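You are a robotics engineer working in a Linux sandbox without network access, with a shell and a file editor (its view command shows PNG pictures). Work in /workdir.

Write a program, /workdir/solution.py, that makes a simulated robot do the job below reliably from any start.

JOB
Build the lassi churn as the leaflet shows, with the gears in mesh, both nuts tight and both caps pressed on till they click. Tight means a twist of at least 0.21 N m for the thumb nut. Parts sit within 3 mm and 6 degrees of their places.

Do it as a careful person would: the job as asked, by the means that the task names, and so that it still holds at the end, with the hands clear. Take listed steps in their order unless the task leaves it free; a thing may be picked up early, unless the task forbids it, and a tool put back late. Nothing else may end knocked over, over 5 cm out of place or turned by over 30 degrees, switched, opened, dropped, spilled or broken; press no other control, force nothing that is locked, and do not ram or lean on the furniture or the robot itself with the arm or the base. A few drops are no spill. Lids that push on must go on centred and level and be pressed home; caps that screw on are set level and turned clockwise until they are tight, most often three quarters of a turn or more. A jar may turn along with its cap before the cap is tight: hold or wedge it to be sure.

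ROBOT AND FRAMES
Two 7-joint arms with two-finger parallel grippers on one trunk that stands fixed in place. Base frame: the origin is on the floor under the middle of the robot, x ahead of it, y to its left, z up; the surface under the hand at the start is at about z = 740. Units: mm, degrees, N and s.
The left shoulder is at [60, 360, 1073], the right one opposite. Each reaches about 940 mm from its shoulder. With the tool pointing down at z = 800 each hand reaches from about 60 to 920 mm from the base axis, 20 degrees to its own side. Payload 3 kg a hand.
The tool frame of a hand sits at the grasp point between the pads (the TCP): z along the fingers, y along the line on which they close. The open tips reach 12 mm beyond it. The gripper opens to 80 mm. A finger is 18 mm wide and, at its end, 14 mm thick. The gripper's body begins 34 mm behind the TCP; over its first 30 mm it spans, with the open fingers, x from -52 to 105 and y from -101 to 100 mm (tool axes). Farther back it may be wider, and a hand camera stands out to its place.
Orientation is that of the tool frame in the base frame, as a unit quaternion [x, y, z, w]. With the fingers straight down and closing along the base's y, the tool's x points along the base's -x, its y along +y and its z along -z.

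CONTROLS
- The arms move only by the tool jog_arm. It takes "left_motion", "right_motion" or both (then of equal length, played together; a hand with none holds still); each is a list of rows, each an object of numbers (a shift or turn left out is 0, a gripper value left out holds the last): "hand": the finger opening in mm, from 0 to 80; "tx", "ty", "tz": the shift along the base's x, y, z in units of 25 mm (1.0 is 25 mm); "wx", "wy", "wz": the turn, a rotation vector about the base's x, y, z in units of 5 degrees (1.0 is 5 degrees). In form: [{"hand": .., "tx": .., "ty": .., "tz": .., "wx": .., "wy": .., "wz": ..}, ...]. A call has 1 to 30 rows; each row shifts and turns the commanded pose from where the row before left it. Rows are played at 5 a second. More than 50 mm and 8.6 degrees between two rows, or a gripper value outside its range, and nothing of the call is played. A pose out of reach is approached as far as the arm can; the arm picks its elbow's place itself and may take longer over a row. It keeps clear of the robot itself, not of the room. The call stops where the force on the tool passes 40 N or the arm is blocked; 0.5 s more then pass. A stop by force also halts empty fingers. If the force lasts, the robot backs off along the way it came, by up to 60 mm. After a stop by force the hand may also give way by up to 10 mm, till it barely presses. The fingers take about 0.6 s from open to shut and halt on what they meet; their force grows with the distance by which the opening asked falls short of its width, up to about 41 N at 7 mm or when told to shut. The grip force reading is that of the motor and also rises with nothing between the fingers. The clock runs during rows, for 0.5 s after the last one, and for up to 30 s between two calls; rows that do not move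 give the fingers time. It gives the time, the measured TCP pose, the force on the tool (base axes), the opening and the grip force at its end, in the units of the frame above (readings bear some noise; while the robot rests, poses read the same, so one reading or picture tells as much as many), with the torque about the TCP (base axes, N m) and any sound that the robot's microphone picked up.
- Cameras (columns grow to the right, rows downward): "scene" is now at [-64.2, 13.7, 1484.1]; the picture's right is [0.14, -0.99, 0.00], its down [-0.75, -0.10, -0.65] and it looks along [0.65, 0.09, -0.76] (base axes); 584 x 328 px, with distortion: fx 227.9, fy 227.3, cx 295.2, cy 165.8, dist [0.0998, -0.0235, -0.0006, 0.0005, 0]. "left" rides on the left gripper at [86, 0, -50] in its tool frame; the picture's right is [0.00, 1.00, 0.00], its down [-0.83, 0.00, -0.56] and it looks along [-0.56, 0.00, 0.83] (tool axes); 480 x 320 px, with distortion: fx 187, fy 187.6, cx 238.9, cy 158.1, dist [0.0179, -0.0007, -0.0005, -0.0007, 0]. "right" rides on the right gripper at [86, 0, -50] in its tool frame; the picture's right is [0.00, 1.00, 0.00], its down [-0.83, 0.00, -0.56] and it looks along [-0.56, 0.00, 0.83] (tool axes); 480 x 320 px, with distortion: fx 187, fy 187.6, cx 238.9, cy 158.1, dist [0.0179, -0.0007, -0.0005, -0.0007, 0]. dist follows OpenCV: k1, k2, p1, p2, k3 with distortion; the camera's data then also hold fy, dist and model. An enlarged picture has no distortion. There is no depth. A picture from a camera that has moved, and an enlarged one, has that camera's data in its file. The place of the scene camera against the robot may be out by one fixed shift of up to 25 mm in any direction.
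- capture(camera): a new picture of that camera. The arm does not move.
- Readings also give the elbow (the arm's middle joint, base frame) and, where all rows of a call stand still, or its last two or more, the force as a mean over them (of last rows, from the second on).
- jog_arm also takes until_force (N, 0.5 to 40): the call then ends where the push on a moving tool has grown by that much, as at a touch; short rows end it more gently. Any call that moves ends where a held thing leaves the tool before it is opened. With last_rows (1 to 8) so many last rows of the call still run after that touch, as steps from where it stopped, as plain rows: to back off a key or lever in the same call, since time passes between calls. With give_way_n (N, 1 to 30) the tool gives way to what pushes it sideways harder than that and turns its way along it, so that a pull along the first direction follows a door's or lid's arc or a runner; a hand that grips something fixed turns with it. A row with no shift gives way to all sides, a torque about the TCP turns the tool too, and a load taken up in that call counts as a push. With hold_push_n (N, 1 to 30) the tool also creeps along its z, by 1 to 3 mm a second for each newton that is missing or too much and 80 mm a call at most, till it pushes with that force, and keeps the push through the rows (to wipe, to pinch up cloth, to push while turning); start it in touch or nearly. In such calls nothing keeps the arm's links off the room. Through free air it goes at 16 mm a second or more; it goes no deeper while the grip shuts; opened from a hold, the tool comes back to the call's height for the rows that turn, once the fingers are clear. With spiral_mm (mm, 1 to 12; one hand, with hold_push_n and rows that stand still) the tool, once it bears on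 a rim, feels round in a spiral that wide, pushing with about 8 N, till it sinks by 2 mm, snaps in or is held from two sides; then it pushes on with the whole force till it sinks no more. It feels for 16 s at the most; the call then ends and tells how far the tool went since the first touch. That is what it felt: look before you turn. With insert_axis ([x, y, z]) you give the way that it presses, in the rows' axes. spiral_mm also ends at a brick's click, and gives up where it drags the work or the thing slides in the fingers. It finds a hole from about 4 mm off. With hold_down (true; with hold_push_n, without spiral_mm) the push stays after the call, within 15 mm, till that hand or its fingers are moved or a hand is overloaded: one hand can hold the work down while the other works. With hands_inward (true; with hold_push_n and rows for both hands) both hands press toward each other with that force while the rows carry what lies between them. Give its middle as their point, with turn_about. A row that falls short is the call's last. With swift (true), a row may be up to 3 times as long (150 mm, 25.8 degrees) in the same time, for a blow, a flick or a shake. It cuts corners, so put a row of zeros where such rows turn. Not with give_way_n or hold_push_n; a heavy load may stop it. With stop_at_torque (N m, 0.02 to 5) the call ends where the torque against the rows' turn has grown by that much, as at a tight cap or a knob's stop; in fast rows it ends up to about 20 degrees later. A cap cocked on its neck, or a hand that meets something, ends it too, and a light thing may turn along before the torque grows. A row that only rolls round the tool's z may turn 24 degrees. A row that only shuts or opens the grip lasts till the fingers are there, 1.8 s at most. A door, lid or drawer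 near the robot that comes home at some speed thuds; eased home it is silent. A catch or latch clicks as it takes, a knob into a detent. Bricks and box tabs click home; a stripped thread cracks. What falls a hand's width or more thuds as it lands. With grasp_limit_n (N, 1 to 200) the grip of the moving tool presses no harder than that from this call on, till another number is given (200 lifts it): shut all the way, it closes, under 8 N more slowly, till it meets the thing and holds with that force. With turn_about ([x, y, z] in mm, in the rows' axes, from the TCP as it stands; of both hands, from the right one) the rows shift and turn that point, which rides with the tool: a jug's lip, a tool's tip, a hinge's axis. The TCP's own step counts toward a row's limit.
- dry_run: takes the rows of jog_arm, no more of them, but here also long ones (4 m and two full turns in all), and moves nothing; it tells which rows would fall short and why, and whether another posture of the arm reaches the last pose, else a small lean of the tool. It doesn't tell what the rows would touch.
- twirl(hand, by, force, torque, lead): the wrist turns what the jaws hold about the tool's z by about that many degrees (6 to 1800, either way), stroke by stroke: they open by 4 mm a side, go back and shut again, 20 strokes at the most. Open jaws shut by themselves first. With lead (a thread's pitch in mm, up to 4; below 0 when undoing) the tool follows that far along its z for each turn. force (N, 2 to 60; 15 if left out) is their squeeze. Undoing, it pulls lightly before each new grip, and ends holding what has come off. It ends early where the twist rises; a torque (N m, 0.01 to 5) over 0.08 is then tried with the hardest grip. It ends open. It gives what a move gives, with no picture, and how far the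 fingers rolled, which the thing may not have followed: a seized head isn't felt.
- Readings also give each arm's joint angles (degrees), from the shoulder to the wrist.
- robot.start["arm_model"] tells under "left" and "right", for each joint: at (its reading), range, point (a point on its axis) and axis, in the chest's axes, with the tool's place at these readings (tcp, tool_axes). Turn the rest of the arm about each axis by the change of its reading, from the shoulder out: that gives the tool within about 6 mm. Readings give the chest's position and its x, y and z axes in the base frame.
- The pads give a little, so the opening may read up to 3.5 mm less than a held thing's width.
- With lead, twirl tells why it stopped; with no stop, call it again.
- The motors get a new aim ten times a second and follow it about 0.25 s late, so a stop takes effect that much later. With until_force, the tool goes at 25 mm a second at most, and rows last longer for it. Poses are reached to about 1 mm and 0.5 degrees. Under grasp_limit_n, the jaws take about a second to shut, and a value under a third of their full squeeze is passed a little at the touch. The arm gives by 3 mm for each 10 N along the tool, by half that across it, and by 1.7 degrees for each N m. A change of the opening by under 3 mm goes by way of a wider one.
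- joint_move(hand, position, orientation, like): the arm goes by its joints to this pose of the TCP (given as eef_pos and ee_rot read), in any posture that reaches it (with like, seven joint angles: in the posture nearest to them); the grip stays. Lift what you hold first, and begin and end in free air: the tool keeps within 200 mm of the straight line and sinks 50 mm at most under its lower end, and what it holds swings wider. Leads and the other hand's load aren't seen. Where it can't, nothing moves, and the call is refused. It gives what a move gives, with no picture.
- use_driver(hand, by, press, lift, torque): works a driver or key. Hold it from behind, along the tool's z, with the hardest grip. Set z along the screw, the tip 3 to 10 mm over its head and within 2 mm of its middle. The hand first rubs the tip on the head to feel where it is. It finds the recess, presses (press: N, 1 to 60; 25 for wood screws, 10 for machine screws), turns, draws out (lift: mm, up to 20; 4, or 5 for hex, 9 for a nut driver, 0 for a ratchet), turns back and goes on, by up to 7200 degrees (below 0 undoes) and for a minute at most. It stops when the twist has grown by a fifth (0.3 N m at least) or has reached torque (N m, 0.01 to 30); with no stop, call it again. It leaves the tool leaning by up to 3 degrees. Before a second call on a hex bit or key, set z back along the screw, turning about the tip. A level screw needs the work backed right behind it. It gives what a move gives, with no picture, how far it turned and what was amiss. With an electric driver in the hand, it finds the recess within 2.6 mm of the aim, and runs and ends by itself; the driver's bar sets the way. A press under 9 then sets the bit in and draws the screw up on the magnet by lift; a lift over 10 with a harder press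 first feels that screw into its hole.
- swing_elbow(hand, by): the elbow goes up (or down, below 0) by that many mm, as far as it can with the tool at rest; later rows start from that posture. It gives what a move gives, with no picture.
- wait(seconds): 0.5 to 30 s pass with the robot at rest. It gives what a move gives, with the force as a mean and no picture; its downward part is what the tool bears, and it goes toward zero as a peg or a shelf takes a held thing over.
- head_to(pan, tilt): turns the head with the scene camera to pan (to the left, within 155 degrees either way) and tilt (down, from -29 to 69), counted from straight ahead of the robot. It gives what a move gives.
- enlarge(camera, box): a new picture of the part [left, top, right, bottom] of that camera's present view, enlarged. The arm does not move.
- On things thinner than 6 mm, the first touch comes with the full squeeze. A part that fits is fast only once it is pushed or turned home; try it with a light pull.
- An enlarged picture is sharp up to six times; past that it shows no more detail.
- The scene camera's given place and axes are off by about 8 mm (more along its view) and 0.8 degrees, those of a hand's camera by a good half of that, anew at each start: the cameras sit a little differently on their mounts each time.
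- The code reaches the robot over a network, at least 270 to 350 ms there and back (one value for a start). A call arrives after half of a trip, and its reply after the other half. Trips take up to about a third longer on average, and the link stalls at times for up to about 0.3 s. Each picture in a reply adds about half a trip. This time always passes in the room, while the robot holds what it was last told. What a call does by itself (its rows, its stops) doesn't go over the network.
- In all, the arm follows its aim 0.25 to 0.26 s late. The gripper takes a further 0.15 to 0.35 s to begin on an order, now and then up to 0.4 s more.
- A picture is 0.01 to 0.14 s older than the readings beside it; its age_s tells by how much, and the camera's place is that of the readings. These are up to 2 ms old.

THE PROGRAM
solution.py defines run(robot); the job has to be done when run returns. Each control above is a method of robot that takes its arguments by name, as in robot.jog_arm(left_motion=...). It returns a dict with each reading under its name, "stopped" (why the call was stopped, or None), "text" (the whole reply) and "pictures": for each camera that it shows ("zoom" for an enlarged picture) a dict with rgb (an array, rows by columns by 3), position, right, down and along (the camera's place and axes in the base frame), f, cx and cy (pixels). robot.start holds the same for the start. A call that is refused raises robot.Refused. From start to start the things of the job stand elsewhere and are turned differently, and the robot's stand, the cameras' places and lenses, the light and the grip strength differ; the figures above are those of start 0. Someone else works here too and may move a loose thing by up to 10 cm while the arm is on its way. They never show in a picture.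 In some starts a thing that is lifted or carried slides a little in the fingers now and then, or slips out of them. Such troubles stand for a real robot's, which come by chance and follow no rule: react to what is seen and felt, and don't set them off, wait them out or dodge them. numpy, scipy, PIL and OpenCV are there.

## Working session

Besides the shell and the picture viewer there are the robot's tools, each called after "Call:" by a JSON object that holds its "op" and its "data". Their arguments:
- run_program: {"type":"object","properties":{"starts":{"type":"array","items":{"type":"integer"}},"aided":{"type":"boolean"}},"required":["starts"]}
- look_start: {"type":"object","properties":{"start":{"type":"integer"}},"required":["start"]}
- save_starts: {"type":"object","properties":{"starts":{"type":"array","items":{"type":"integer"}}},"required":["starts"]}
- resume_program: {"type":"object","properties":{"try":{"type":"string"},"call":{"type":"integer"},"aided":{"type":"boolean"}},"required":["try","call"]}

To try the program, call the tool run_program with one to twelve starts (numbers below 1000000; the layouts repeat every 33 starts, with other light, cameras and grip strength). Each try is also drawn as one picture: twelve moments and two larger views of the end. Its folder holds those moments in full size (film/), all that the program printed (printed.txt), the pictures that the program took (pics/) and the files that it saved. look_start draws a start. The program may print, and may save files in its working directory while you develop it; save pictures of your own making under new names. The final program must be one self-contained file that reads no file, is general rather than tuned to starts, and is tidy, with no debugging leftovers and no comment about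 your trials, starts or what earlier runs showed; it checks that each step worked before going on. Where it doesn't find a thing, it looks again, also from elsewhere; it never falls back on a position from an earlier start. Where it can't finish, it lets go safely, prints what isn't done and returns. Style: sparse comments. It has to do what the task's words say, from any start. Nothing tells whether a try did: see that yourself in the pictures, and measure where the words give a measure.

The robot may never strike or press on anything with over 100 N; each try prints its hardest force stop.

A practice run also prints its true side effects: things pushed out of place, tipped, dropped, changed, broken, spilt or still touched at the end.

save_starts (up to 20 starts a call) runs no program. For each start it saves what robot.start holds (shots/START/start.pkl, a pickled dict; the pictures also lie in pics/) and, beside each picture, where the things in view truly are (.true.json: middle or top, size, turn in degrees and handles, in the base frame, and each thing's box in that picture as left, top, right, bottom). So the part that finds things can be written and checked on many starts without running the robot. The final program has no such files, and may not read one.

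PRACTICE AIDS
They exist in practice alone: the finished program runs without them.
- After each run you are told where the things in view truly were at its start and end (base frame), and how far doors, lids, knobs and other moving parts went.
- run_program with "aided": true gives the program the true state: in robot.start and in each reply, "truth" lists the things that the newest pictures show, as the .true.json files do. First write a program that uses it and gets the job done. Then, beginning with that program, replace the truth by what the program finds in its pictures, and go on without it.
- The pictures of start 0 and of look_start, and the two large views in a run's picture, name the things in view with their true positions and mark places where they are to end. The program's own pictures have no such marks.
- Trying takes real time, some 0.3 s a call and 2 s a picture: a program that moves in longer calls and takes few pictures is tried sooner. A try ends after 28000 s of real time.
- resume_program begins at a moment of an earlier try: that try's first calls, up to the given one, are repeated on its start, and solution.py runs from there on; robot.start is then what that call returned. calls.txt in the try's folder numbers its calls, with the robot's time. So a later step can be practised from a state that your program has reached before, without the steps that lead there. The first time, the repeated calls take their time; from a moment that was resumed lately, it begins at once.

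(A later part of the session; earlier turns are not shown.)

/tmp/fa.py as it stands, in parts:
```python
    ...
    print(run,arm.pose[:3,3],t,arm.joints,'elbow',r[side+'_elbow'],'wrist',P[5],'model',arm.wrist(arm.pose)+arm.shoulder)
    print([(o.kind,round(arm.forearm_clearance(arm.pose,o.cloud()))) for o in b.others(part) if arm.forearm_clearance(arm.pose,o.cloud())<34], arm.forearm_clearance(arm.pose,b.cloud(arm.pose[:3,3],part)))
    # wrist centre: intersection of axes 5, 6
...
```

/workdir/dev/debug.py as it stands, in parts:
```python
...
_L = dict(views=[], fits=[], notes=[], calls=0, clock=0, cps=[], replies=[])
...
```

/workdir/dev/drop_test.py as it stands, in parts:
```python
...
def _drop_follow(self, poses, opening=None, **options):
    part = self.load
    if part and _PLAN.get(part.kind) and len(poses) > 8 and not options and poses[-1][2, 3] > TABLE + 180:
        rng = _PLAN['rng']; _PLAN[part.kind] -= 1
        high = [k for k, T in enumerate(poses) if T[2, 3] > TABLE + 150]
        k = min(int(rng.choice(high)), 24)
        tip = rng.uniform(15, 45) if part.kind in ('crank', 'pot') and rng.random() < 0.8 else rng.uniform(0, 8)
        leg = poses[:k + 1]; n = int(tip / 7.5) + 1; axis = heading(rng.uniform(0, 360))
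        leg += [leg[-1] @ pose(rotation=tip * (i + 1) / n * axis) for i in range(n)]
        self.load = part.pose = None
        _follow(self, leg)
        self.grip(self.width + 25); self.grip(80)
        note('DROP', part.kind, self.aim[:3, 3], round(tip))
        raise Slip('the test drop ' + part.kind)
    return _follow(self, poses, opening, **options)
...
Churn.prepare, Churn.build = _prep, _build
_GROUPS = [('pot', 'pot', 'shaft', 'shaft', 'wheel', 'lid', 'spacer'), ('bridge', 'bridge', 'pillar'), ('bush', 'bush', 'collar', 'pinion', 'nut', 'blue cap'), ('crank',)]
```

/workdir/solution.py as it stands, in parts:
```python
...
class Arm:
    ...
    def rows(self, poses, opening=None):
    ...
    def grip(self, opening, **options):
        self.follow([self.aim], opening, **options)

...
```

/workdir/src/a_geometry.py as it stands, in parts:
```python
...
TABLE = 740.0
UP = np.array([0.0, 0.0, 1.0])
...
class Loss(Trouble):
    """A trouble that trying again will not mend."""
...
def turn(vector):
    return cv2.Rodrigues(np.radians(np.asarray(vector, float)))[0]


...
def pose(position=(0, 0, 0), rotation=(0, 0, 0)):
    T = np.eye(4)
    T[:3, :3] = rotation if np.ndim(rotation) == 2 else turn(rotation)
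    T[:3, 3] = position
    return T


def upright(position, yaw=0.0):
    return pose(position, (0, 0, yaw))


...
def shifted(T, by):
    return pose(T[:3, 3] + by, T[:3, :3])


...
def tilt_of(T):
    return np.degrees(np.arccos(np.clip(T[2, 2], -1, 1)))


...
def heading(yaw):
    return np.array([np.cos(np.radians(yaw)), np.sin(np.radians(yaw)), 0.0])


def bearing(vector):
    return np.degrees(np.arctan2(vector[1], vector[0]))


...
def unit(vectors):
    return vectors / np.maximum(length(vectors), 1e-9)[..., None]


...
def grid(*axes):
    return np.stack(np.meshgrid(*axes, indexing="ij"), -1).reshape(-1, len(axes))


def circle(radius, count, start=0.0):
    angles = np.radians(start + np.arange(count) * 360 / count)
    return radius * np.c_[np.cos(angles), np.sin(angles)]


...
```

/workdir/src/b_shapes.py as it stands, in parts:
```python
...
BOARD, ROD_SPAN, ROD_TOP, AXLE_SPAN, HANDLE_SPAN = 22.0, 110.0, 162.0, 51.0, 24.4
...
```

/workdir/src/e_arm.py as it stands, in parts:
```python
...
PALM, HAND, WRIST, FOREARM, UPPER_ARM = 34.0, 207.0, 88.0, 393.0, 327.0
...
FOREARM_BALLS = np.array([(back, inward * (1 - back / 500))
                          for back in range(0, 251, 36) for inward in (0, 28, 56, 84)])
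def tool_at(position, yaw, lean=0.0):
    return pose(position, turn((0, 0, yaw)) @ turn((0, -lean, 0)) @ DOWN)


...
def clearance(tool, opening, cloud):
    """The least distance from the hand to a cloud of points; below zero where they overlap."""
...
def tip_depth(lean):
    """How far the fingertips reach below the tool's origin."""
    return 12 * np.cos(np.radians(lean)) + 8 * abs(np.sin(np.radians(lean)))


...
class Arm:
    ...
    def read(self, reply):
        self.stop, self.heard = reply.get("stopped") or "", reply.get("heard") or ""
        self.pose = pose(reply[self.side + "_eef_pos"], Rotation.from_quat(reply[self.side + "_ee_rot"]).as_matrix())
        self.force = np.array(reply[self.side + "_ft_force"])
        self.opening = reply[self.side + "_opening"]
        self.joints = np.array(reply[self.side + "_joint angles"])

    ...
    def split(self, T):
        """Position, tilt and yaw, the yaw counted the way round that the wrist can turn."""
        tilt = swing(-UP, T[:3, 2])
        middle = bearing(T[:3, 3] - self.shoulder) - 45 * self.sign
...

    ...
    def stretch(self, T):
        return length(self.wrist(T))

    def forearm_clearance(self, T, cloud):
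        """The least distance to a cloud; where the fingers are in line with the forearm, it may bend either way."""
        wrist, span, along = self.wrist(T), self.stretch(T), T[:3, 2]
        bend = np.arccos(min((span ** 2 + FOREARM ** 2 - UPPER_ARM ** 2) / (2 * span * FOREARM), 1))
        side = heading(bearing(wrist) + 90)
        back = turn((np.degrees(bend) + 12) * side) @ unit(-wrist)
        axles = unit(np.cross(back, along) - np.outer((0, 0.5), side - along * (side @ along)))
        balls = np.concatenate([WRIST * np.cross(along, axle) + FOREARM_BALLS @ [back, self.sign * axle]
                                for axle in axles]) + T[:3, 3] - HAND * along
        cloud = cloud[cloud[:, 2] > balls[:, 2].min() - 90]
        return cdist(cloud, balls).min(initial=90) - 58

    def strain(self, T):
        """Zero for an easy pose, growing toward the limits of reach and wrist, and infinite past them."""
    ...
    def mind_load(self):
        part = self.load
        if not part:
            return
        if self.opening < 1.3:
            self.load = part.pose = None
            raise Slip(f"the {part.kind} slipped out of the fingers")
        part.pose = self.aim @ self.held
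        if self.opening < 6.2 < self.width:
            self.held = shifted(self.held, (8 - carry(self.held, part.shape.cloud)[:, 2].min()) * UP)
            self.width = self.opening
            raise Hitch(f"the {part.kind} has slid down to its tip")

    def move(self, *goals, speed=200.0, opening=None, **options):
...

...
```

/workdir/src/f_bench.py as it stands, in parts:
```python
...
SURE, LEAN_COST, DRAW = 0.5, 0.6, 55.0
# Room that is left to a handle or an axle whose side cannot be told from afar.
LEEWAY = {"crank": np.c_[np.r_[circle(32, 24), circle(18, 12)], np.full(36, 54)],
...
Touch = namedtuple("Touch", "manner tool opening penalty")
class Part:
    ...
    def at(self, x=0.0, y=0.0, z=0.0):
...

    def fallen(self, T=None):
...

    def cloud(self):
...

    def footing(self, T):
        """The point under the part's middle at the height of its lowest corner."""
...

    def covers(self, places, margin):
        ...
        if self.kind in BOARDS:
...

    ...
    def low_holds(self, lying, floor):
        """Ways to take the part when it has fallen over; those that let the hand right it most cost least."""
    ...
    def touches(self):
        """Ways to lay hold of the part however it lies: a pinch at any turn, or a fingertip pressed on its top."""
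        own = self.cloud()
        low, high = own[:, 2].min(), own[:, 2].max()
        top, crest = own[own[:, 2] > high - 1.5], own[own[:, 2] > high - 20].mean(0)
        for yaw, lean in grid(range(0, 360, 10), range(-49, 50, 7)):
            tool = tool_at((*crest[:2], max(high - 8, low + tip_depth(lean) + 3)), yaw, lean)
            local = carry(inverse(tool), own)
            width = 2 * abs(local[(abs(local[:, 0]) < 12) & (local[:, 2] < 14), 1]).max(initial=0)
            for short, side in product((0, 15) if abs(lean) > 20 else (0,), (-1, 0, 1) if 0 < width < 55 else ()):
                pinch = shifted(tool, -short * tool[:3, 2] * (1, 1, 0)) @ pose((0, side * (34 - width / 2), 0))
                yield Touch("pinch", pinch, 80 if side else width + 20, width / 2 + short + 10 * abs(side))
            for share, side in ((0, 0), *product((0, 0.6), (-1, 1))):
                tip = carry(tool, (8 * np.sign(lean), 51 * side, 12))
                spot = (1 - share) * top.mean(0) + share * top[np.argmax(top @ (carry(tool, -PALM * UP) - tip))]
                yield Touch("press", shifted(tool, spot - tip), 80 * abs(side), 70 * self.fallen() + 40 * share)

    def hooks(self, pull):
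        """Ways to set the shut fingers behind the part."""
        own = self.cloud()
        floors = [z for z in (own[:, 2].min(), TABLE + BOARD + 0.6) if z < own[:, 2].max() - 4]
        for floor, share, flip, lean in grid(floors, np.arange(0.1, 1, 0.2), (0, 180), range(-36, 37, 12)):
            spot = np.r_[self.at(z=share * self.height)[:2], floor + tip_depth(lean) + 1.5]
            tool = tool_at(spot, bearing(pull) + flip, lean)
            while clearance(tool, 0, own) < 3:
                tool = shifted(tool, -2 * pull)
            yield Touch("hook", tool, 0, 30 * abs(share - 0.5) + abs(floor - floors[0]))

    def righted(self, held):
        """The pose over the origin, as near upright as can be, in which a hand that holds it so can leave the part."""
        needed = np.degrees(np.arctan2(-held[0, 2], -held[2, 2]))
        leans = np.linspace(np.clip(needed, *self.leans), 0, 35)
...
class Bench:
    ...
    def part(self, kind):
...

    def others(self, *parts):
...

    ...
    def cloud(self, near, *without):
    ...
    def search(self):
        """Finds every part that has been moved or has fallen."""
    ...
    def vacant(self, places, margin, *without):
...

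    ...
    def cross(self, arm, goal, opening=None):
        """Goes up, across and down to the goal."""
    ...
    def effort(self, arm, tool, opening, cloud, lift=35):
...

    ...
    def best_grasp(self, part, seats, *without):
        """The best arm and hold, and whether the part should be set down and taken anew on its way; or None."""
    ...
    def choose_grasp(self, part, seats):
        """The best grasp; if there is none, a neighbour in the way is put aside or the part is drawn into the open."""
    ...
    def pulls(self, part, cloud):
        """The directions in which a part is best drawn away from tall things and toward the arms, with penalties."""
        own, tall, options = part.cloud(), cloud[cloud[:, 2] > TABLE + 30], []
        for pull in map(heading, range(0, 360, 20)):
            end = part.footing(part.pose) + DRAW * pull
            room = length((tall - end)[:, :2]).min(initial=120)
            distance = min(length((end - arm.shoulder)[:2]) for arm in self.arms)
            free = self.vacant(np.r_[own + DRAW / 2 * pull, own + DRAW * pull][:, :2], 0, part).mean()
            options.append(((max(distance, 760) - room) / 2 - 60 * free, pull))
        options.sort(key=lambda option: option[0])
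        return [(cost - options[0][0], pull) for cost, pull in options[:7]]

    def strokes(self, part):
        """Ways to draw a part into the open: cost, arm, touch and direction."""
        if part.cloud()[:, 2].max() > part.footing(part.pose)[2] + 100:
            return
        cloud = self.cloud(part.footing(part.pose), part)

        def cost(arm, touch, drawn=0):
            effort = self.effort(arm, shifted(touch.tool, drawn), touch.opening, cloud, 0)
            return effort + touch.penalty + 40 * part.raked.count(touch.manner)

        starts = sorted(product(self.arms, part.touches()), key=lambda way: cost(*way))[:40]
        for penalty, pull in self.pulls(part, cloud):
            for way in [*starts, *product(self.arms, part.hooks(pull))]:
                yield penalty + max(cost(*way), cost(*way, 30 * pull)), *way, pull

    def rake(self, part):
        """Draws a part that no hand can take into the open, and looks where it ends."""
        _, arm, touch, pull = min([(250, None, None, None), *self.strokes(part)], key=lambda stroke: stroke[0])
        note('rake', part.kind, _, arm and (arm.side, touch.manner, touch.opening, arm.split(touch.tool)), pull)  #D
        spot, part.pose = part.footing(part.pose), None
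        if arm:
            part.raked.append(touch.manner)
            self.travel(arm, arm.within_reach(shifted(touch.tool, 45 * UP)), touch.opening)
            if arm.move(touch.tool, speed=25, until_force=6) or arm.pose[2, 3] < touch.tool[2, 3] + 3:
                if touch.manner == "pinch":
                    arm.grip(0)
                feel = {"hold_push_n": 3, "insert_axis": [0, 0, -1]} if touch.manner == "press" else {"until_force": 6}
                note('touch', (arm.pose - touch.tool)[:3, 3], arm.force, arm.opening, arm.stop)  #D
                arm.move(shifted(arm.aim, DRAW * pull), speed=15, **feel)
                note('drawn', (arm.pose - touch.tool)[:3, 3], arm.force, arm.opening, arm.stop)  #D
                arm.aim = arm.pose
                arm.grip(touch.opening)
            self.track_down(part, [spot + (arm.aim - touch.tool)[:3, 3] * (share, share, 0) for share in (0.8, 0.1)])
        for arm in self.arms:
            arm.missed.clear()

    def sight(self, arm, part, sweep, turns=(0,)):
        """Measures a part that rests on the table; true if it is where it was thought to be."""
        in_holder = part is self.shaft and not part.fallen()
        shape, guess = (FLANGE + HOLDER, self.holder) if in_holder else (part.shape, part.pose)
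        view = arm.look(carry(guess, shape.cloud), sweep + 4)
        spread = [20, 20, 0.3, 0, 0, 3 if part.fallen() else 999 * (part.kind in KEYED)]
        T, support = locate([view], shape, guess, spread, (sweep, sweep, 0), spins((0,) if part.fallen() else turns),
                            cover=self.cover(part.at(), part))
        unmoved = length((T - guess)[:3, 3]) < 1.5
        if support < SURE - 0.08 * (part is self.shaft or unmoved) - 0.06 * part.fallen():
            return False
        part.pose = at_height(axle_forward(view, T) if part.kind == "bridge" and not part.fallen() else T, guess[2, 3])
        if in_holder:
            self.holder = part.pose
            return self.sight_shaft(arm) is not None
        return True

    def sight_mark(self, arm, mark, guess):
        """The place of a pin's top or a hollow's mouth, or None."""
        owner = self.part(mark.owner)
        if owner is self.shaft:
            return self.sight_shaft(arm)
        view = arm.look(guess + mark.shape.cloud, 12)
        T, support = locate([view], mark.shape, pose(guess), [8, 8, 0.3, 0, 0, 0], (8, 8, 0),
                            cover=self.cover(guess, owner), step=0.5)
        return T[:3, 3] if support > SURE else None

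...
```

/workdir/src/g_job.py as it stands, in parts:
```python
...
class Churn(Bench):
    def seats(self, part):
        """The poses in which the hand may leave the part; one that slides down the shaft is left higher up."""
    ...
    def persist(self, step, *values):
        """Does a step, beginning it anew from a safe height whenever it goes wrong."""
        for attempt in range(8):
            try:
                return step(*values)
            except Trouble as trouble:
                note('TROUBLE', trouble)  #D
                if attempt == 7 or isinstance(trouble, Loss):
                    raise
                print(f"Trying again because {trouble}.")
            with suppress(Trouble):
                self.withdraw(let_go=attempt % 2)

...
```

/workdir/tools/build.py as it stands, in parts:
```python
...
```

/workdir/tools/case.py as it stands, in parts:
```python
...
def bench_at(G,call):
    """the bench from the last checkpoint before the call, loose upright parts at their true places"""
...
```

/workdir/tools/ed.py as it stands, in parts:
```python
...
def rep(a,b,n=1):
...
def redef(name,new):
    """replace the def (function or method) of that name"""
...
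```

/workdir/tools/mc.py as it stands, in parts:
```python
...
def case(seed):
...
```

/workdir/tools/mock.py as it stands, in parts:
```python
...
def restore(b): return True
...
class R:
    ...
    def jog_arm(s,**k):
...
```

```bash
cd /workdir && python3 - <<'E'
exec(open('tools/ed.py').read())
redef('forearm_clearance','''
    def forearm_clearance(self, T, cloud):
        """The least distance to a cloud, whether the elbow stays on top or swings aside to keep the wrist level."""
        wrist, span, along = self.wrist(T), self.stretch(T), T[:3, 2]
        bend = np.arccos(min((span ** 2 + FOREARM ** 2 - UPPER_ARM ** 2) / (2 * span * FOREARM), 1))
        side, level = heading(bearing(wrist) + 90), np.cross(along, UP)
        back = turn((np.degrees(bend) + 12) * side) @ unit(-wrist)
        axles = unit(np.cross(back, along) - np.outer((0, 2.5), level * (level @ side)))
        balls = np.concatenate([WRIST * np.cross(along, axle) + FOREARM_BALLS @ [back, self.sign * axle]
                                for axle in axles]) + T[:3, 3] - HAND * along
        return cdist(cloud[cloud[:, 2] > balls[:, 2].min() - 90], balls).min(initial=90) - 57
''')
# a hook over the top of a tall part, and strokes for a pot on its side
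rep('''        floors = [z for z in (own[:, 2].min(), TABLE + BOARD + 0.6) if z < own[:, 2].max() - 4]
''','''        low, high = own[:, 2].min(), own[:, 2].max()
        floors = [z for z in (max(low, high - 30), TABLE + BOARD + 0.6) if z < high - 4]
''')
rep('part.footing(part.pose)[2] + 100:','part.footing(part.pose)[2] + 107:')
E
python3 tools/build.py dev; OMP_NUM_THREADS=1 python3 /tmp/fa.py | grep '^\[' | sed 's/.*\]//'
cat > /tmp/p.py <<'E'
exec(open('/workdir/tools/case.py').read())
def note(*a,**k): print(' ',*a)
G=Log('031_start132'); b=bench_at(G,80); p=b.part('pot'); p.pose=G.L['fits'][int(sys.argv[1])]['T']; p.pose=shifted(p.pose,(TABLE-p.footing(p.pose)[2])*UP)
print(b.leaflets)
def rk(s,part):
    S=sorted(s.strokes(part),key=lambda x:x[0])
    for m in('pinch','press','hook'):
        x=next((x for x in S if x[2].manner==m),None)
        cl=s.cloud(part.at(),part)
        if x and x[0]<999: print('  ',m,round(x[0]),x[1].side,x[1].split(x[2].tool),x[2].opening,x[2].penalty,x[3],np.array([x[1].strain(x[2].tool),clearance(x[2].tool,x[2].opening,cl),x[1].forearm_clearance(x[2].tool,cl)]))
    part.pose=shifted(part.pose,50*S[0][3])
Churn.rake=rk; Churn.fetch=lambda s,o,seats:0; Churn.set_down=lambda s,a:0
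for k in range(5):
    t=time.time(); print(p.footing(p.pose))
    try: arm,h,_=b.choose_grasp(p,b.seats(p)); print('   righted',round(tilt_of(p.righted(h.held)))); break
    except Trouble: pass
    print('t',round(time.time()-t))
E
OMP_NUM_THREADS=1 python3 /tmp/p.py 15
```

```text
2012 lines
 -5.967508212002009
 5.11259910109689
 25.083228178737187
[(np.float64(838.5), np.float64(74.5)), (np.float64(838.5), np.float64(-614.0))]
[752.8 -94.2 740. ]
   press 70 right [711.5 -78.1 851.5   0.    0.   70. ] 80 70 [-0.9  0.3  0. ] [ 0. 30. 33.]
   hook 27 right [ 777.4 -164.3  823.6    0.     0.   120. ] 0 5.999999999999998 [-0.5  0.9  0. ] [ 1.  17.6 33. ]
t 24
[727.8 -50.9 740. ]
   press 70 right [734.5 -52.3 851.5   0.    0.   70. ] 0 70 [-0.8 -0.6  0. ] [ 0. 26. 33.]
   hook 24 left [692.8   9.7 825.  -10.4  -6.  -60. ] 0 3.3306690738754696e-15 [ 0.5 -0.9  0. ] [ 0.1 24.5 33. ]
t 26
[752.8 -94.2 740. ]
   press 70 right [711.5 -78.1 851.5   0.    0.   70. ] 80 70 [-0.9  0.3  0. ] [ 0. 30. 33.]
   hook 27 right [ 777.4 -164.3  823.6    0.     0.   120. ] 0 5.999999999999998 [-0.5  0.9  0. ] [ 1.  17.6 33. ]
t 26
[727.8 -50.9 740. ]
   press 70 right [734.5 -52.3 851.5   0.    0.   70. ] 0 70 [-0.8 -0.6  0. ] [ 0. 26. 33.]
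   hook 24 left [692.8   9.7 825.  -10.4  -6.  -60. ] 0 3.3306690738754696e-15 [ 0.5 -0.9  0. ] [ 0.1 24.5 33. ]
t 24
[752.8 -94.2 740. ]
   press 70 right [711.5 -78.1 851.5   0.    0.   70. ] 80 70 [-0.9  0.3  0. ] [ 0. 30. 33.]
   hook 27 right [ 777.4 -164.3  823.6    0.     0.   120. ] 0 5.999999999999998 [-0.5  0.9  0. ] [ 1.  17.6 33. ]
t 24
```

```bash
cd /workdir && cat > /tmp/p2.py <<'E'
exec(open('/workdir/tools/case.py').read())
def note(*a,**k): print(' ',*a)
G=Log('031_start132'); b=bench_at(G,80); p=b.part('pot'); p.pose=G.L['fits'][15]['T']; p.pose=P=shifted(p.pose,(TABLE-p.footing(p.pose)[2])*UP)
cl=b.cloud(p.footing(p.pose),p)
for c,pull in b.pulls(p,cl): print(round(c),round(bearing(pull)),min(round(min(999,b.effort(a,t.tool,0,cl,0)+t.penalty)) for a in b.arms for t in p.hooks(pull)))
for dx in (0,-25,-50,-75,-100,-150):
    p.pose=shifted(P,(dx,0,0)); print(dx); g=b.best_grasp(p,b.seats(p))
    if g: print('   righted',round(tilt_of(p.righted(g[1].held))))
p.pose=P
for h in sorted(p.low_holds(P,b.floor),key=lambda h:min(b.effort(a,P@h.tool,h.opening,cl) for a in b.arms))[:5]:
    T=P@h.tool; print(b.arms[1].split(T),round(h.penalty),[round(min(999,b.effort(a,T,h.opening,cl))) for a in b.arms],[(x.kind,round(clearance(T,h.opening,x.cloud()))) for x in b.others(p) if clearance(T,h.opening,x.cloud())<10],clearance(T,h.opening,cl))
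for o in b.others(p):
    if o.covers(p.at()[:2],130): print(o.kind,b.best_grasp(p,b.seats(p),o) is not None, o.fitted or b.best_grasp(o,[o.pose]) is not None)
E
OMP_NUM_THREADS=1 python3 /tmp/p2.py
```

```text
0 160 28
0 180 72
8 -160 50
10 140 13
20 120 8
22 -140 58
28 100 1
0
-25
-50
-75
-100
-150
[804.7 -52.4 794.7   7.1  47.5  -8.5] 0 [999, 999] [('pillar', -7)] -44.71021622008358
[804.5 -52.3 795.    6.6  44.5  -8.5] 3 [999, 999] [('pillar', -7)] -45.54227790833914
base False True
  grasp pillar right [792.  -24.5 850.4   9.2  -7.7  50. ] 28 50 (0, 12, 0, 0)  36.5
pillar False True
  grasp bridge left [723.8 131.2 773.    0.    0.  -66. ] 10 32 (0, 0, 0, 210)  25.0
bridge False True
  grasp crank right [ 784.9 -191.   783.4   12.    -0.    90. ] 17.8 39.8 (0, 12, 0, 90)  40.6
crank False True
```

```bash
cd /workdir && python3 - <<'E'
exec(open('tools/ed.py').read())
redef('hooks','''
    def hooks(self, pull):
        """Ways to set the shut fingers behind the part; behind the pot, off its middle to bring its mouth round."""
        own, across = self.cloud(), np.cross(UP, pull)
        low, high = own[:, 2].min(), own[:, 2].max()
        floors = [z for z in (max(low, high - 36), max(TABLE + BOARD + 0.6, high - 26)) if z < high - 4]
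        aside = 40 * np.sign(self.pose[:3, 2] @ across) * across * (self.kind == "pot" and self.fallen())
        for floor, share, flip, lean in grid(floors, np.arange(0.1, 1, 0.2), (0, 180), range(-36, 37, 12)):
            spot = np.r_[self.at(z=share * self.height)[:2], floor + tip_depth(lean) + 1.5] + aside
            tool = tool_at(spot, bearing(pull) + flip, lean)
            while clearance(tool, 0, own) < 3:
                tool = shifted(tool, -2 * pull)
            yield Touch("hook", tool, 0, 30 * abs(share - 0.5) + abs(floor - floors[0]))
''')
rep('''options.append(((max(distance, 760) - room) / 2 - 60 * free, pull))''','''options.append(((max(distance, 760) + distance / 2 - room) / 2 - 60 * free, pull))''')
E
python3 tools/build.py dev; sed -i 's/range(5)/range(2)/' /tmp/p.py; OMP_NUM_THREADS=1 python3 /tmp/p.py 15 & cat > /tmp/p3.py <<'E'
exec(open('/workdir/tools/case.py').read())
def note(*a,**k): pass
G=Log('031_start132'); b=bench_at(G,80); p=b.part('pot'); p.pose=G.L['fits'][15]['T']; p.pose=P=shifted(p.pose,(TABLE-p.footing(p.pose)[2])*UP); c=p.footing(P)
for dx in (0,-50,-100,-150,-200):
    o=[]
    for yaw in range(0,360,20):
        p.pose=upright(c+(dx,0,0),yaw+8)@shifted(P,-c); o.append('x' if b.best_grasp(p,b.seats(p)) else '.')
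    print(dx,''.join(o))
E
OMP_NUM_THREADS=1 python3 /tmp/p3.py; wait
```

```text
2013 lines
0 .......xxx........
-50 ....x...xxx.......
-100 ...x....xxxx......
-150 ..x....xxxxx..xxx.
-200 xx.....xxxxxx.xxxx
[(np.float64(838.5), np.float64(74.5)), (np.float64(838.5), np.float64(-614.0))]
[752.8 -94.2 740. ]
   press 70 right [711.5 -78.1 851.5   0.    0.   70. ] 80 70 [-1.  0.  0.] [ 0. 30. 33.]
   hook 32 right [ 810.8 -134.2  827.6    0.     0.    -0. ] 0 10.000000000000004 [-1.  0.  0.] [ 8.5  9.6 33. ]
t 16
[702.8 -94.2 740. ]
   press 70 right [661.5 -78.1 851.5   0.    0.   70. ] 80 70 [-1.  0.  0.] [ 0. 30. 33.]
   hook 21 right [ 762.8 -134.2  829.    -0.   -12.    -0. ] 0 10.000000000000004 [-1.  0.  0.] [ 1.1 15.2 33. ]
t 20
```

```bash
cd /workdir && cat > dev/extra_pot.py <<'E'
def _prep(self):
    restore(self); _L['calls'] = 52
    for a in self.arms: a.read(self.robot.start); a.aim = a.pose; a.load = None
    self.part('pot').pose = None
    _fit = self.fit
    def fit(part):
        if part.kind != 'pot': raise Loss('test over')
        _fit(part)
    self.fit = fit
Churn.prepare = _prep
E
python3 tools/build.py dev runs/031_start132 43 +dev/extra_pot.py
```

```text
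2024 lines
```

Call:
{"op": "resume_program", "data": {"try": "031_start132", "call": 52, "aided": true}}

```text
start 132: the program ran to its end; ended at 524 s after 109 calls; force stops 0; side effects: none; picture: runs/032_start132/film.png
truly, at the start (base frame, mm): churn base middle [436.0, 22.0, 821.0], turned 7.0 degrees; churn pot middle [754.0, 401.0, 784.0], turned -63.0 degrees; churn shaft middle [785.0, 266.0, 824.0], turned -101.0 degrees; paddle wheel middle [371.0, 447.0, 749.0], turned 69.0 degrees; paddle wheel middle [550.0, 173.0, 749.0], turned -84.0 degrees; paddle spacer middle [552.0, 414.0, 746.0], turned 113.0 degrees; pot lid middle [371.0, 267.0, 751.0], turned 172.0 degrees; pillar middle [791.0, -24.0, 796.0], turned 110.0 degrees; pillar middle [733.0, -286.0, 796.0], turned -31.0 degrees; bridge middle [719.0, 81.0, 765.0], turned 84.0 degrees; shaft bush middle [630.0, -214.0, 749.0], turned 44.0 degrees; axle collar middle [497.0, -156.0, 744.0], turned -178.0 degrees; small gear middle [552.0, -359.0, 750.0], turned 180.0 degrees; crank gear middle [760.0, -191.0, 767.0], turned 74.0 degrees; thumb nut middle [426.0, -172.0, 747.0], turned 89.0 degrees; thumb nut middle [470.0, 187.0, 747.0], turned -128.0 degrees
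truly, at the end (base frame, mm): churn base middle [436.0, 22.0, 821.0], turned 6.0 degrees; churn pot middle [587.0, -128.0, 790.0], turned 50.0 degrees; churn shaft middle [785.0, 266.0, 824.0], turned -101.0 degrees; paddle wheel middle [371.0, 447.0, 749.0], turned 69.0 degrees; paddle wheel middle [550.0, 173.0, 749.0], turned -84.0 degrees; paddle spacer middle [552.0, 414.0, 746.0], turned 113.0 degrees; pot lid middle [371.0, 267.0, 751.0], turned 172.0 degrees; pillar middle [791.0, -24.0, 796.0], turned 110.0 degrees; pillar middle [733.0, -286.0, 796.0], turned -31.0 degrees; bridge middle [718.0, 84.0, 765.0], turned 83.0 degrees; shaft bush middle [630.0, -214.0, 749.0], turned 44.0 degrees; axle collar middle [497.0, -156.0, 744.0], turned -178.0 degrees; small gear middle [552.0, -359.0, 750.0], turned 180.0 degrees; crank gear middle [760.0, -191.0, 767.0], turned 74.0 degrees; thumb nut middle [426.0, -172.0, 747.0], turned 89.0 degrees; thumb nut middle [470.0, 187.0, 747.0], turned -128.0 degrees
Trying again because no hand could get at the pot.
Trying again because no hand could get at the pot.
Trying again because no hand could get at the pot.
Trying again because no hand could get at the pot.
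Trying again because no hand could get at the pot.
Trying again because no hand could get at the pot.
Trying again because no hand could get at the pot.
Stopped because no hand could get at the pot. Not done: pot, shaft, wheel, spacer, wheel, lid, pillar, pillar, bridge, nut, nut, collar, bush, pinion, crank, blue cap, red cap
```

```bash
cd /workdir && grep -E "rake|touch|drawn|made out|grasp|aside" runs/032_start132/notes.txt | sed 's/  */ /g' | cut -c1-170; python3 - <<'E'
import pickle,numpy as np
L=pickle.load(open('/workdir/runs/032_start132/log.pkl','rb'))
for f in L['fits']:
    if f['s']>.7: print(f['T'][:3,3].round(),round(np.degrees(np.arctan2(f['T'][1,2],f['T'][0,2]))),round(f['s'],2))
E
```

```text
[80 158s] made out pot [753.2 -94.1 740.4] 90 0.87
[80 158s] rake pot 32.088718298359666 ('right', 'hook', 0, array([ 811.2, -134.1, 827.6, 0. , 0. , -0. ])) [-1. 0. 0.]
[82 187s] touch [ 0.6 -1.5 -0.8] [0.7 0.1 0.2] 0.1 
[83 191s] drawn [-53.8 -0.7 -0.6] [ 0.9 -1.2 -0.2] 0.1 
[90 202s] made out pot [713.4 -89.8 740.5] 90 0.91
[90 202s] rake pot 64.42636436578101 ('right', 'hook', 0, array([ 783.5, -106.9, 829.1, 4.1, -11.3, 20. ])) [-0.9 -0.3 0. ]
[92 231s] touch [-0.2 1.2 -1.1] [-0.3 0.6 -0.1] 0.0 
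[93 235s] drawn [-50.8 -19.4 0.7] [ 1. -1.1 2.8] 0.0 
[100 247s] made out pot [678.2 -90.4 740.4] 90 0.93
[100 247s] rake pot 70.0007895295456 ('right', 'press', 80, array([636.9, -74.1, 851.5, 0. , 0. , 70. ])) [-0.9 -0.3 0. ]
[102 275s] touch [ 0. 0. -0.2] [-0.5 -0.4 -1.4] 79.7 
[103 279s] drawn [-50.8 -19.4 3.6] [ 0.5 -0.4 2.8] 79.8 
[110 292s] made out pot [ 678. -110.2 740.3] 89 0.83
[110 292s] rake pot 81.4657880687826 ('right', 'hook', 0, array([ 748.1, -127.2, 818.6, 0. , 0. , 20. ])) [-0.9 -0.3 0. ]
[112 320s] touch [-0.1 0.5 -0.4] [-0.4 0.1 0.4] 0.0 
[113 323s] drawn [-22.8 -7.7 -0.3] [ 0.2 0.3 -0.2] 0.0 stopped in row 10 (right hand): the force on the tool changed by as much as was asked; the commanded pose now lies 
[120 335s] made out pot [ 661. -112.5 740.5] 90 0.93
[120 335s] rake pot 110.00004351299417 ('right', 'press', 80, array([619. , -97.9, 851.6, 0. , 0. , 70. ])) [-0.9 -0.3 0. ]
[122 361s] touch [ 1.4 0.7 -0.2] [ 0.2 -0.2 -0.2] 80.2 
[123 366s] drawn [-50.4 -19.3 2.7] [ 0.8 -1.3 3.1] 80.2 
[130 378s] made out pot [ 648. -163. 740.4] 90 0.95
[130 378s] rake pot 123.87203936338179 ('right', 'hook', 0, array([ 688.8, -220.4, 817.7, 0. , 0. , -20. ])) [-0.9 0.3 0. ]
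[132 410s] touch [-0.6 -0.6 -0.8] [-0.7 0.2 -0.3] 0.1 
[133 415s] drawn [-52.4 18.5 -0.6] [ 0.5 -1.7 2.7] 0.1 
[140 426s] made out pot [ 614.1 -135.3 740.4] 90 0.9
[140 426s] rake pot 150.00002429593994 ('right', 'press', 80, array([ 571.9, -121.3, 851.5, 0. , 0. , 70. ])) [-0.9 -0.3 0. ]
[142 455s] touch [-0.3 0.2 -0.2] [-0.4 0.1 -0.4] 79.5 
[143 459s] drawn [-50.8 -18.4 4.5] [ 0.8 -1.2 3.3] 79.9 
[150 472s] made out pot [ 614. -144. 740.3] 90 0.89
[150 472s] rake pot 161.07385468540122 ('right', 'hook', 0, array([ 691.6, -158.3, 817.6, 0. , 0. , 20. ])) [-0.9 -0.3 0. ]
[152 500s] touch [-0.3 -0.7 -0.5] [-0.6 0.8 0.5] 0.0 
[153 504s] drawn [-47.3 -18.2 -0.8] [ 1. -0.2 -0.1] 0.0 stopped in row 19 (right hand): the force on the tool changed by as much as was asked; the commanded pose now lies
[160 516s] made out pot [ 586.8 -128.9 740.3] 90 0.94
[710. -88. 790.] -8 0.87
[670. -82. 791.] -10 0.91
[636. -79. 790.] -14 0.93
[636. -97. 790.] -17 0.83
[620. -97. 790.] -20 0.93
[ 608. -146.  790.] -23 0.95
[ 580. -107.  790.] -39 0.9
[ 581. -115.  790.] -42 0.89
[ 553. -101.  790.] -40 0.94
[ 553. -101.  790.] -40 0.94
```

```bash
cd /workdir && python3 - <<'E'
exec(open('tools/ed.py').read())
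redef('hooks','''
    def hooks(self, pull):
        """Ways to set the shut fingers behind the part."""
        own = self.cloud()
        low, high = own[:, 2].min(), own[:, 2].max()
        floors = [z for z in (max(low, high - 32), max(TABLE + BOARD + 0.6, high - 22)) if z < high - 4]
        for floor, share, flip, lean in grid(floors, np.arange(0.1, 1, 0.2), (0, 180), range(-36, 37, 12)):
            spot = np.r_[self.at(z=share * self.height)[:2], floor + tip_depth(lean) + 1.5]
            tool = tool_at(spot, bearing(pull) + flip, lean)
            while clearance(tool, 0, own) < 3:
                tool = shifted(tool, -2 * pull)
            yield Touch("hook", tool, 0, 30 * abs(share - 0.5) + abs(floor - floors[0]))
''')
rep('''                yield penalty + max(cost(*way), cost(*way, 30 * pull)), *way, pull
''','''                yield penalty + max(cost(*way), cost(*way, 30 * pull)), *way, pull
        if part.kind == "pot" and 45 < tilt_of(part.pose) < 115:
            pull = -heading(bearing(part.pose[:3, 2]))
            free = self.vacant((part.at() + 50 * pull)[:2] + circle(45, 12), 0, part).mean()
            for arm, hook in product(self.arms, part.hooks(pull)):
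                heave = Touch("heave", hook.tool, 0, hook.penalty - 60 * hook.tool[:3, 2] @ pull)
                yield 60 - 120 * free + cost(arm, heave), arm, heave, pull
''')
rep('''                arm.move(shifted(arm.aim, DRAW * pull), speed=15, **feel)
''','''                way = np.dot(HEAVE if touch.manner == "heave" else [(DRAW, 0)], [pull, UP])
                arm.move(*(shifted(arm.aim, step) for step in way), speed=15, **feel)
''')
rep('''# Room that is left to a handle''','''# The way, across and up, on which the top of its rim is led to stand a lying pot on its bottom.
HEAVE = ((5, 0), (20, 16), (45, 28), (75, 34), (110, 32))
# Room that is left to a handle''')
E
python3 tools/build.py dev runs/031_start132 43 +dev/extra_pot.py
```

```text
2032 lines
```

Call:
{"op": "resume_program", "data": {"try": "031_start132", "call": 52, "aided": true}}

```text
start 132: the program ran to its end; ended at 301 s after 69 calls; force stops 0; side effects: none; picture: runs/033_start132/film.png
truly, at the start (base frame, mm): churn base middle [436.0, 22.0, 821.0], turned 7.0 degrees; churn pot middle [754.0, 401.0, 784.0], turned -63.0 degrees; churn shaft middle [785.0, 266.0, 824.0], turned -101.0 degrees; paddle wheel middle [371.0, 447.0, 749.0], turned 69.0 degrees; paddle wheel middle [550.0, 173.0, 749.0], turned -84.0 degrees; paddle spacer middle [552.0, 414.0, 746.0], turned 113.0 degrees; pot lid middle [371.0, 267.0, 751.0], turned 172.0 degrees; pillar middle [791.0, -24.0, 796.0], turned 110.0 degrees; pillar middle [733.0, -286.0, 796.0], turned -31.0 degrees; bridge middle [719.0, 81.0, 765.0], turned 84.0 degrees; shaft bush middle [630.0, -214.0, 749.0], turned 44.0 degrees; axle collar middle [497.0, -156.0, 744.0], turned -178.0 degrees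; small gear middle [552.0, -359.0, 750.0], turned 180.0 degrees; crank gear middle [760.0, -191.0, 767.0], turned 74.0 degrees; thumb nut middle [426.0, -172.0, 747.0], turned 89.0 degrees; thumb nut middle [470.0, 187.0, 747.0], turned -128.0 degrees
truly, at the end (base frame, mm): churn base middle [436.0, 22.0, 821.0], turned 6.0 degrees; churn pot middle [437.0, 22.0, 806.0], turned 140.0 degrees; churn shaft middle [785.0, 266.0, 824.0], turned -101.0 degrees; paddle wheel middle [371.0, 447.0, 749.0], turned 69.0 degrees; paddle wheel middle [550.0, 173.0, 749.0], turned -84.0 degrees; paddle spacer middle [552.0, 414.0, 746.0], turned 113.0 degrees; pot lid middle [371.0, 267.0, 751.0], turned 172.0 degrees; pillar middle [791.0, -24.0, 796.0], turned 110.0 degrees; pillar middle [733.0, -286.0, 796.0], turned -31.0 degrees; bridge middle [719.0, 82.0, 765.0], turned 84.0 degrees; shaft bush middle [630.0, -214.0, 749.0], turned 44.0 degrees; axle collar middle [497.0, -156.0, 744.0], turned -178.0 degrees; small gear middle [552.0, -359.0, 750.0], turned 180.0 degrees; crank gear middle [760.0, -191.0, 767.0], turned 74.0 degrees; thumb nut middle [426.0, -172.0, 747.0], turned 89.0 degrees; thumb nut middle [470.0, 187.0, 747.0], turned -128.0 degrees
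Trying again because no hand could get at the pot.
Trying again because no hand could get at the pot.
Stopped because test over. Not done: shaft, wheel, spacer, wheel, lid, pillar, pillar, bridge, nut, nut, collar, bush, pinion, crank, blue cap, red cap
```

```bash
cd /workdir && grep -E "rake|touch|drawn|made out|grasp|aside|heard" runs/033_start132/notes.txt | sed 's/  */ /g' | cut -c1-170
```

```text
[80 158s] made out pot [752.8 -94.1 740.8] 90 0.87
[80 158s] rake pot -25.685789669465493 ('right', 'heave', 0, array([ 812.2, -102.8, 831.5, 0. , 0. , -8.4])) [-1. 0.1 -0. ]
[82 188s] touch [ 0. -1.5 0.1] [ 0.3 -0.4 -0.9] 0.1 
[84 198s] drawn [-109.1 15.7 31.3] [0.6 0.2 1.3] 0.1 
[91 209s] made out pot [679.2 -85.8 740.3] 90 0.93
[91 209s] rake pot -3.5516787372284213 ('right', 'heave', 0, array([738.6, -94.5, 831.7, 0. , 0. , -8.3])) [-1. 0.1 -0. ]
[93 242s] touch [ 0.4 -0.9 -0.3] [ 0.1 0.2 -1.3] 0.0 
[95 252s] drawn [-109.2 16.3 30.9] [-0.5 0. -0.2] 0.0 
[102 262s] made out pot [593.5 -88.1 740.5] 0 0.87
[102 262s] grasp pot right [ 639.3 -105.4 816. 0. 0. 69.1] 2.5 24.5 (0, 0, 0, 0) 0.2
[104 268s] grasp pot right [ 639.2 -105.5 816. 0. 0. 69.1] 2.5 24.5 (0, 0, 0, 0) 0.2
```

```bash
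cd /workdir && python3 - <<'E'
exec(open('tools/ed.py').read())
rep('hook.penalty - 60 * hook.tool','hook.penalty - 110 * hook.tool')
rep('''        for attempt in range(8):
            try:''','''        for attempt in range(12):
            try:''')
rep('attempt == 7','attempt == 11')
import glob,re
for f in sorted(glob.glob('runs/0[123]*/notes.txt')):
    ls=open(f).read().split('\n')
    for i,l in enumerate(ls):
        if 'TROUBLE' in l and 'slipped out' in l:
            j=max([k for k in range(i) if 'gripped' in ls[k]] or [0])
            t=lambda s:int(re.search(r'\[\d+ (\d+)s',s).group(1))
            marks=sum('sight_mark' in x or 'sight_shaft' in x for x in ls[j:i])
            nxt=next((x for x in ls[i:] if 'made out' in x and float(x.split()[-1].replace('[]','0'))>.5),'')
            print(f[5:-10],l.split()[4],t(l)-t(ls[j]),'s marks',marks,re.sub(' +',' ',nxt.split('] ',1)[-1])[9:])
E
```

```text
015_start1 nut 2 s marks 0 
015_start9 pillar 4 s marks 0 
016_start13 bridge 4 s marks 0 
016_start42 spacer 6 s marks 0 
016_start42 nut 5 s marks 0 
017_start4 nut 4 s marks 0 
017_start7 nut 2 s marks 0 Traceback (most recent call last):
  File "<stdin>", line 15, in <module>
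  File "<stdin>", line 15, in <genexpr>
ValueError: could not convert string to float: '0.86)]'
```

```bash
cd /workdir && python3 - <<'E'
import glob,re
for f in sorted(glob.glob('runs/0[123]*/notes.txt')):
    ls=open(f).read().split('\n')
    for i,l in enumerate(ls):
        if 'TROUBLE' in l and 'slipped out' in l:
            j=max([k for k in range(i) if 'gripped' in ls[k]] or [0])
            t=lambda s:int(re.search(r'\[\d+ (\d+)s',s).group(1))
            marks=sum('sight_mark' in x or 'sight_shaft' in x for x in ls[j:i])
            print(f[5:-10].replace('_start',':'),l.split()[4],t(l)-t(ls[j]),marks,end='; ')
E
```

```text
015:1 nut 2 0; 015:9 pillar 4 0; 016:13 bridge 4 0; 016:42 spacer 6 0; 016:42 nut 5 0; 017:4 nut 4 0; 017:7 nut 2 0; 019:1 lid 3 0; 019:1 bridge 3 0; 019:11 spacer 4 0; 019:11 lid 5 0; 019:11 nut 5 0; 019:16 pillar 2 0; 019:42 pot 3 0; 019:42 nut 2 0; 021:12 pillar 7 0; 022:2 pillar 3 0; 022:4 lid 5 0; 022:4 pinion 2 0; 023:40 pillar 9 0; 023:45 pillar 4 0; 023:45 pillar 2 0; 023:47 pillar 2 0; 023:47 pillar 2 0; 023:47 crank 8 0; 023:47 crank 5 0; 023:52 collar 6 0; 024:20 bridge 4 0; 024:20 nut 3 0; 024:21 pillar 6 0; 024:26 bridge 6 0; 025:48 nut 5 0; 025:48 pinion 6 0; 025:58 bridge 5 0; 025:58 bridge 6 0; 025:60 red 6 0; 026:104 nut 3 0; 026:104 nut 5 0; 026:104 pinion 5 0; 026:93 nut 3 0; 029:115 nut 6 0; 029:115 crank 2 0; 029:117 pillar 3 0; 029:117 crank 7 0; 030:1 lid 3 0; 031:132 pot 7 0; 031:134 spacer 8 0; 031:134 spacer 5 0; 031:139 collar 2 0; 031:141 wheel 6 0; 031:143 spacer 8 0; 031:143 nut 4 0; 
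```

```bash
cd /workdir && python3 tools/build.py dev && time tools/mockall | cut -c1-220
```

```text
2021 lines

0: 
2: collar/hand:6
4: 
6: collar/hand:4
8: 
10: 
12: bridge/hand:6 collar/hand:4
14: 
16: 
18: 
20: 
22: pot/load:8
24: bridge/hand:6
26: bridge/hand:6
28: 
30: bridge/hand:6 bush/hand:3
32: bridge/hand:6 nut/hand:3
1: bridge/hand:5 collar/hand:5
3: bridge/hand:6
5: 
7: bridge/hand:6
9: collar/hand:5
11: bridge/hand:6
13: spacer/hand:7 wheel/fold:-6
15: 
17: collar/hand:5
19: bridge/hand:6
21: 
23: wheel/fold:-2 bridge/hand:6
25: bush/arm:8 bush/hand:6
27: bridge/hand:4
29: bridge/hand:6
31: wheel/fold:-5
real	5m18.724s
user	10m8.989s
sys	0m4.983s
```

```bash
cd /workdir && cp -r src bak/src_1005 && python3 - <<'E'
s=open('dev/drop_test.py').read()
a=s.index("        high = [k"); b=s.index("        note('DROP'")
s=s[:a]+'''        k = int(rng.integers(2, min(len(poses) - 3, 26))); tip = 0
        self.load = part.pose = None
        leg = poses[:k + 4]; rows = self.rows(leg)
        for row in rows[self.side + '_motion'][k:]: row['hand'] = float(min(self.width + 25, 80))
        self.read(self.robot.jog_arm(**rows)); self.aim = self.pose; self.grip(80)
'''+s[b:]
s=s[:s.index('_GROUPS = [')]+"_GROUPS = [('pot', 'shaft'), ('wheel', 'lid', 'lid', 'spacer'), ('bridge', 'pillar', 'pillar'), ('bush', 'collar', 'pinion', 'nut', 'nut', 'blue cap'), ('crank', 'crank', 'red cap')]\n"
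open('dev/drop_test.py','w').write(s)
E
python3 tools/build.py dev +dev/drop_test.py; sed -i 's/for attempt in range(12)/for attempt in range(7)/; s/attempt == 11/attempt == 6/' solution.py
```

```text
2063 lines
```

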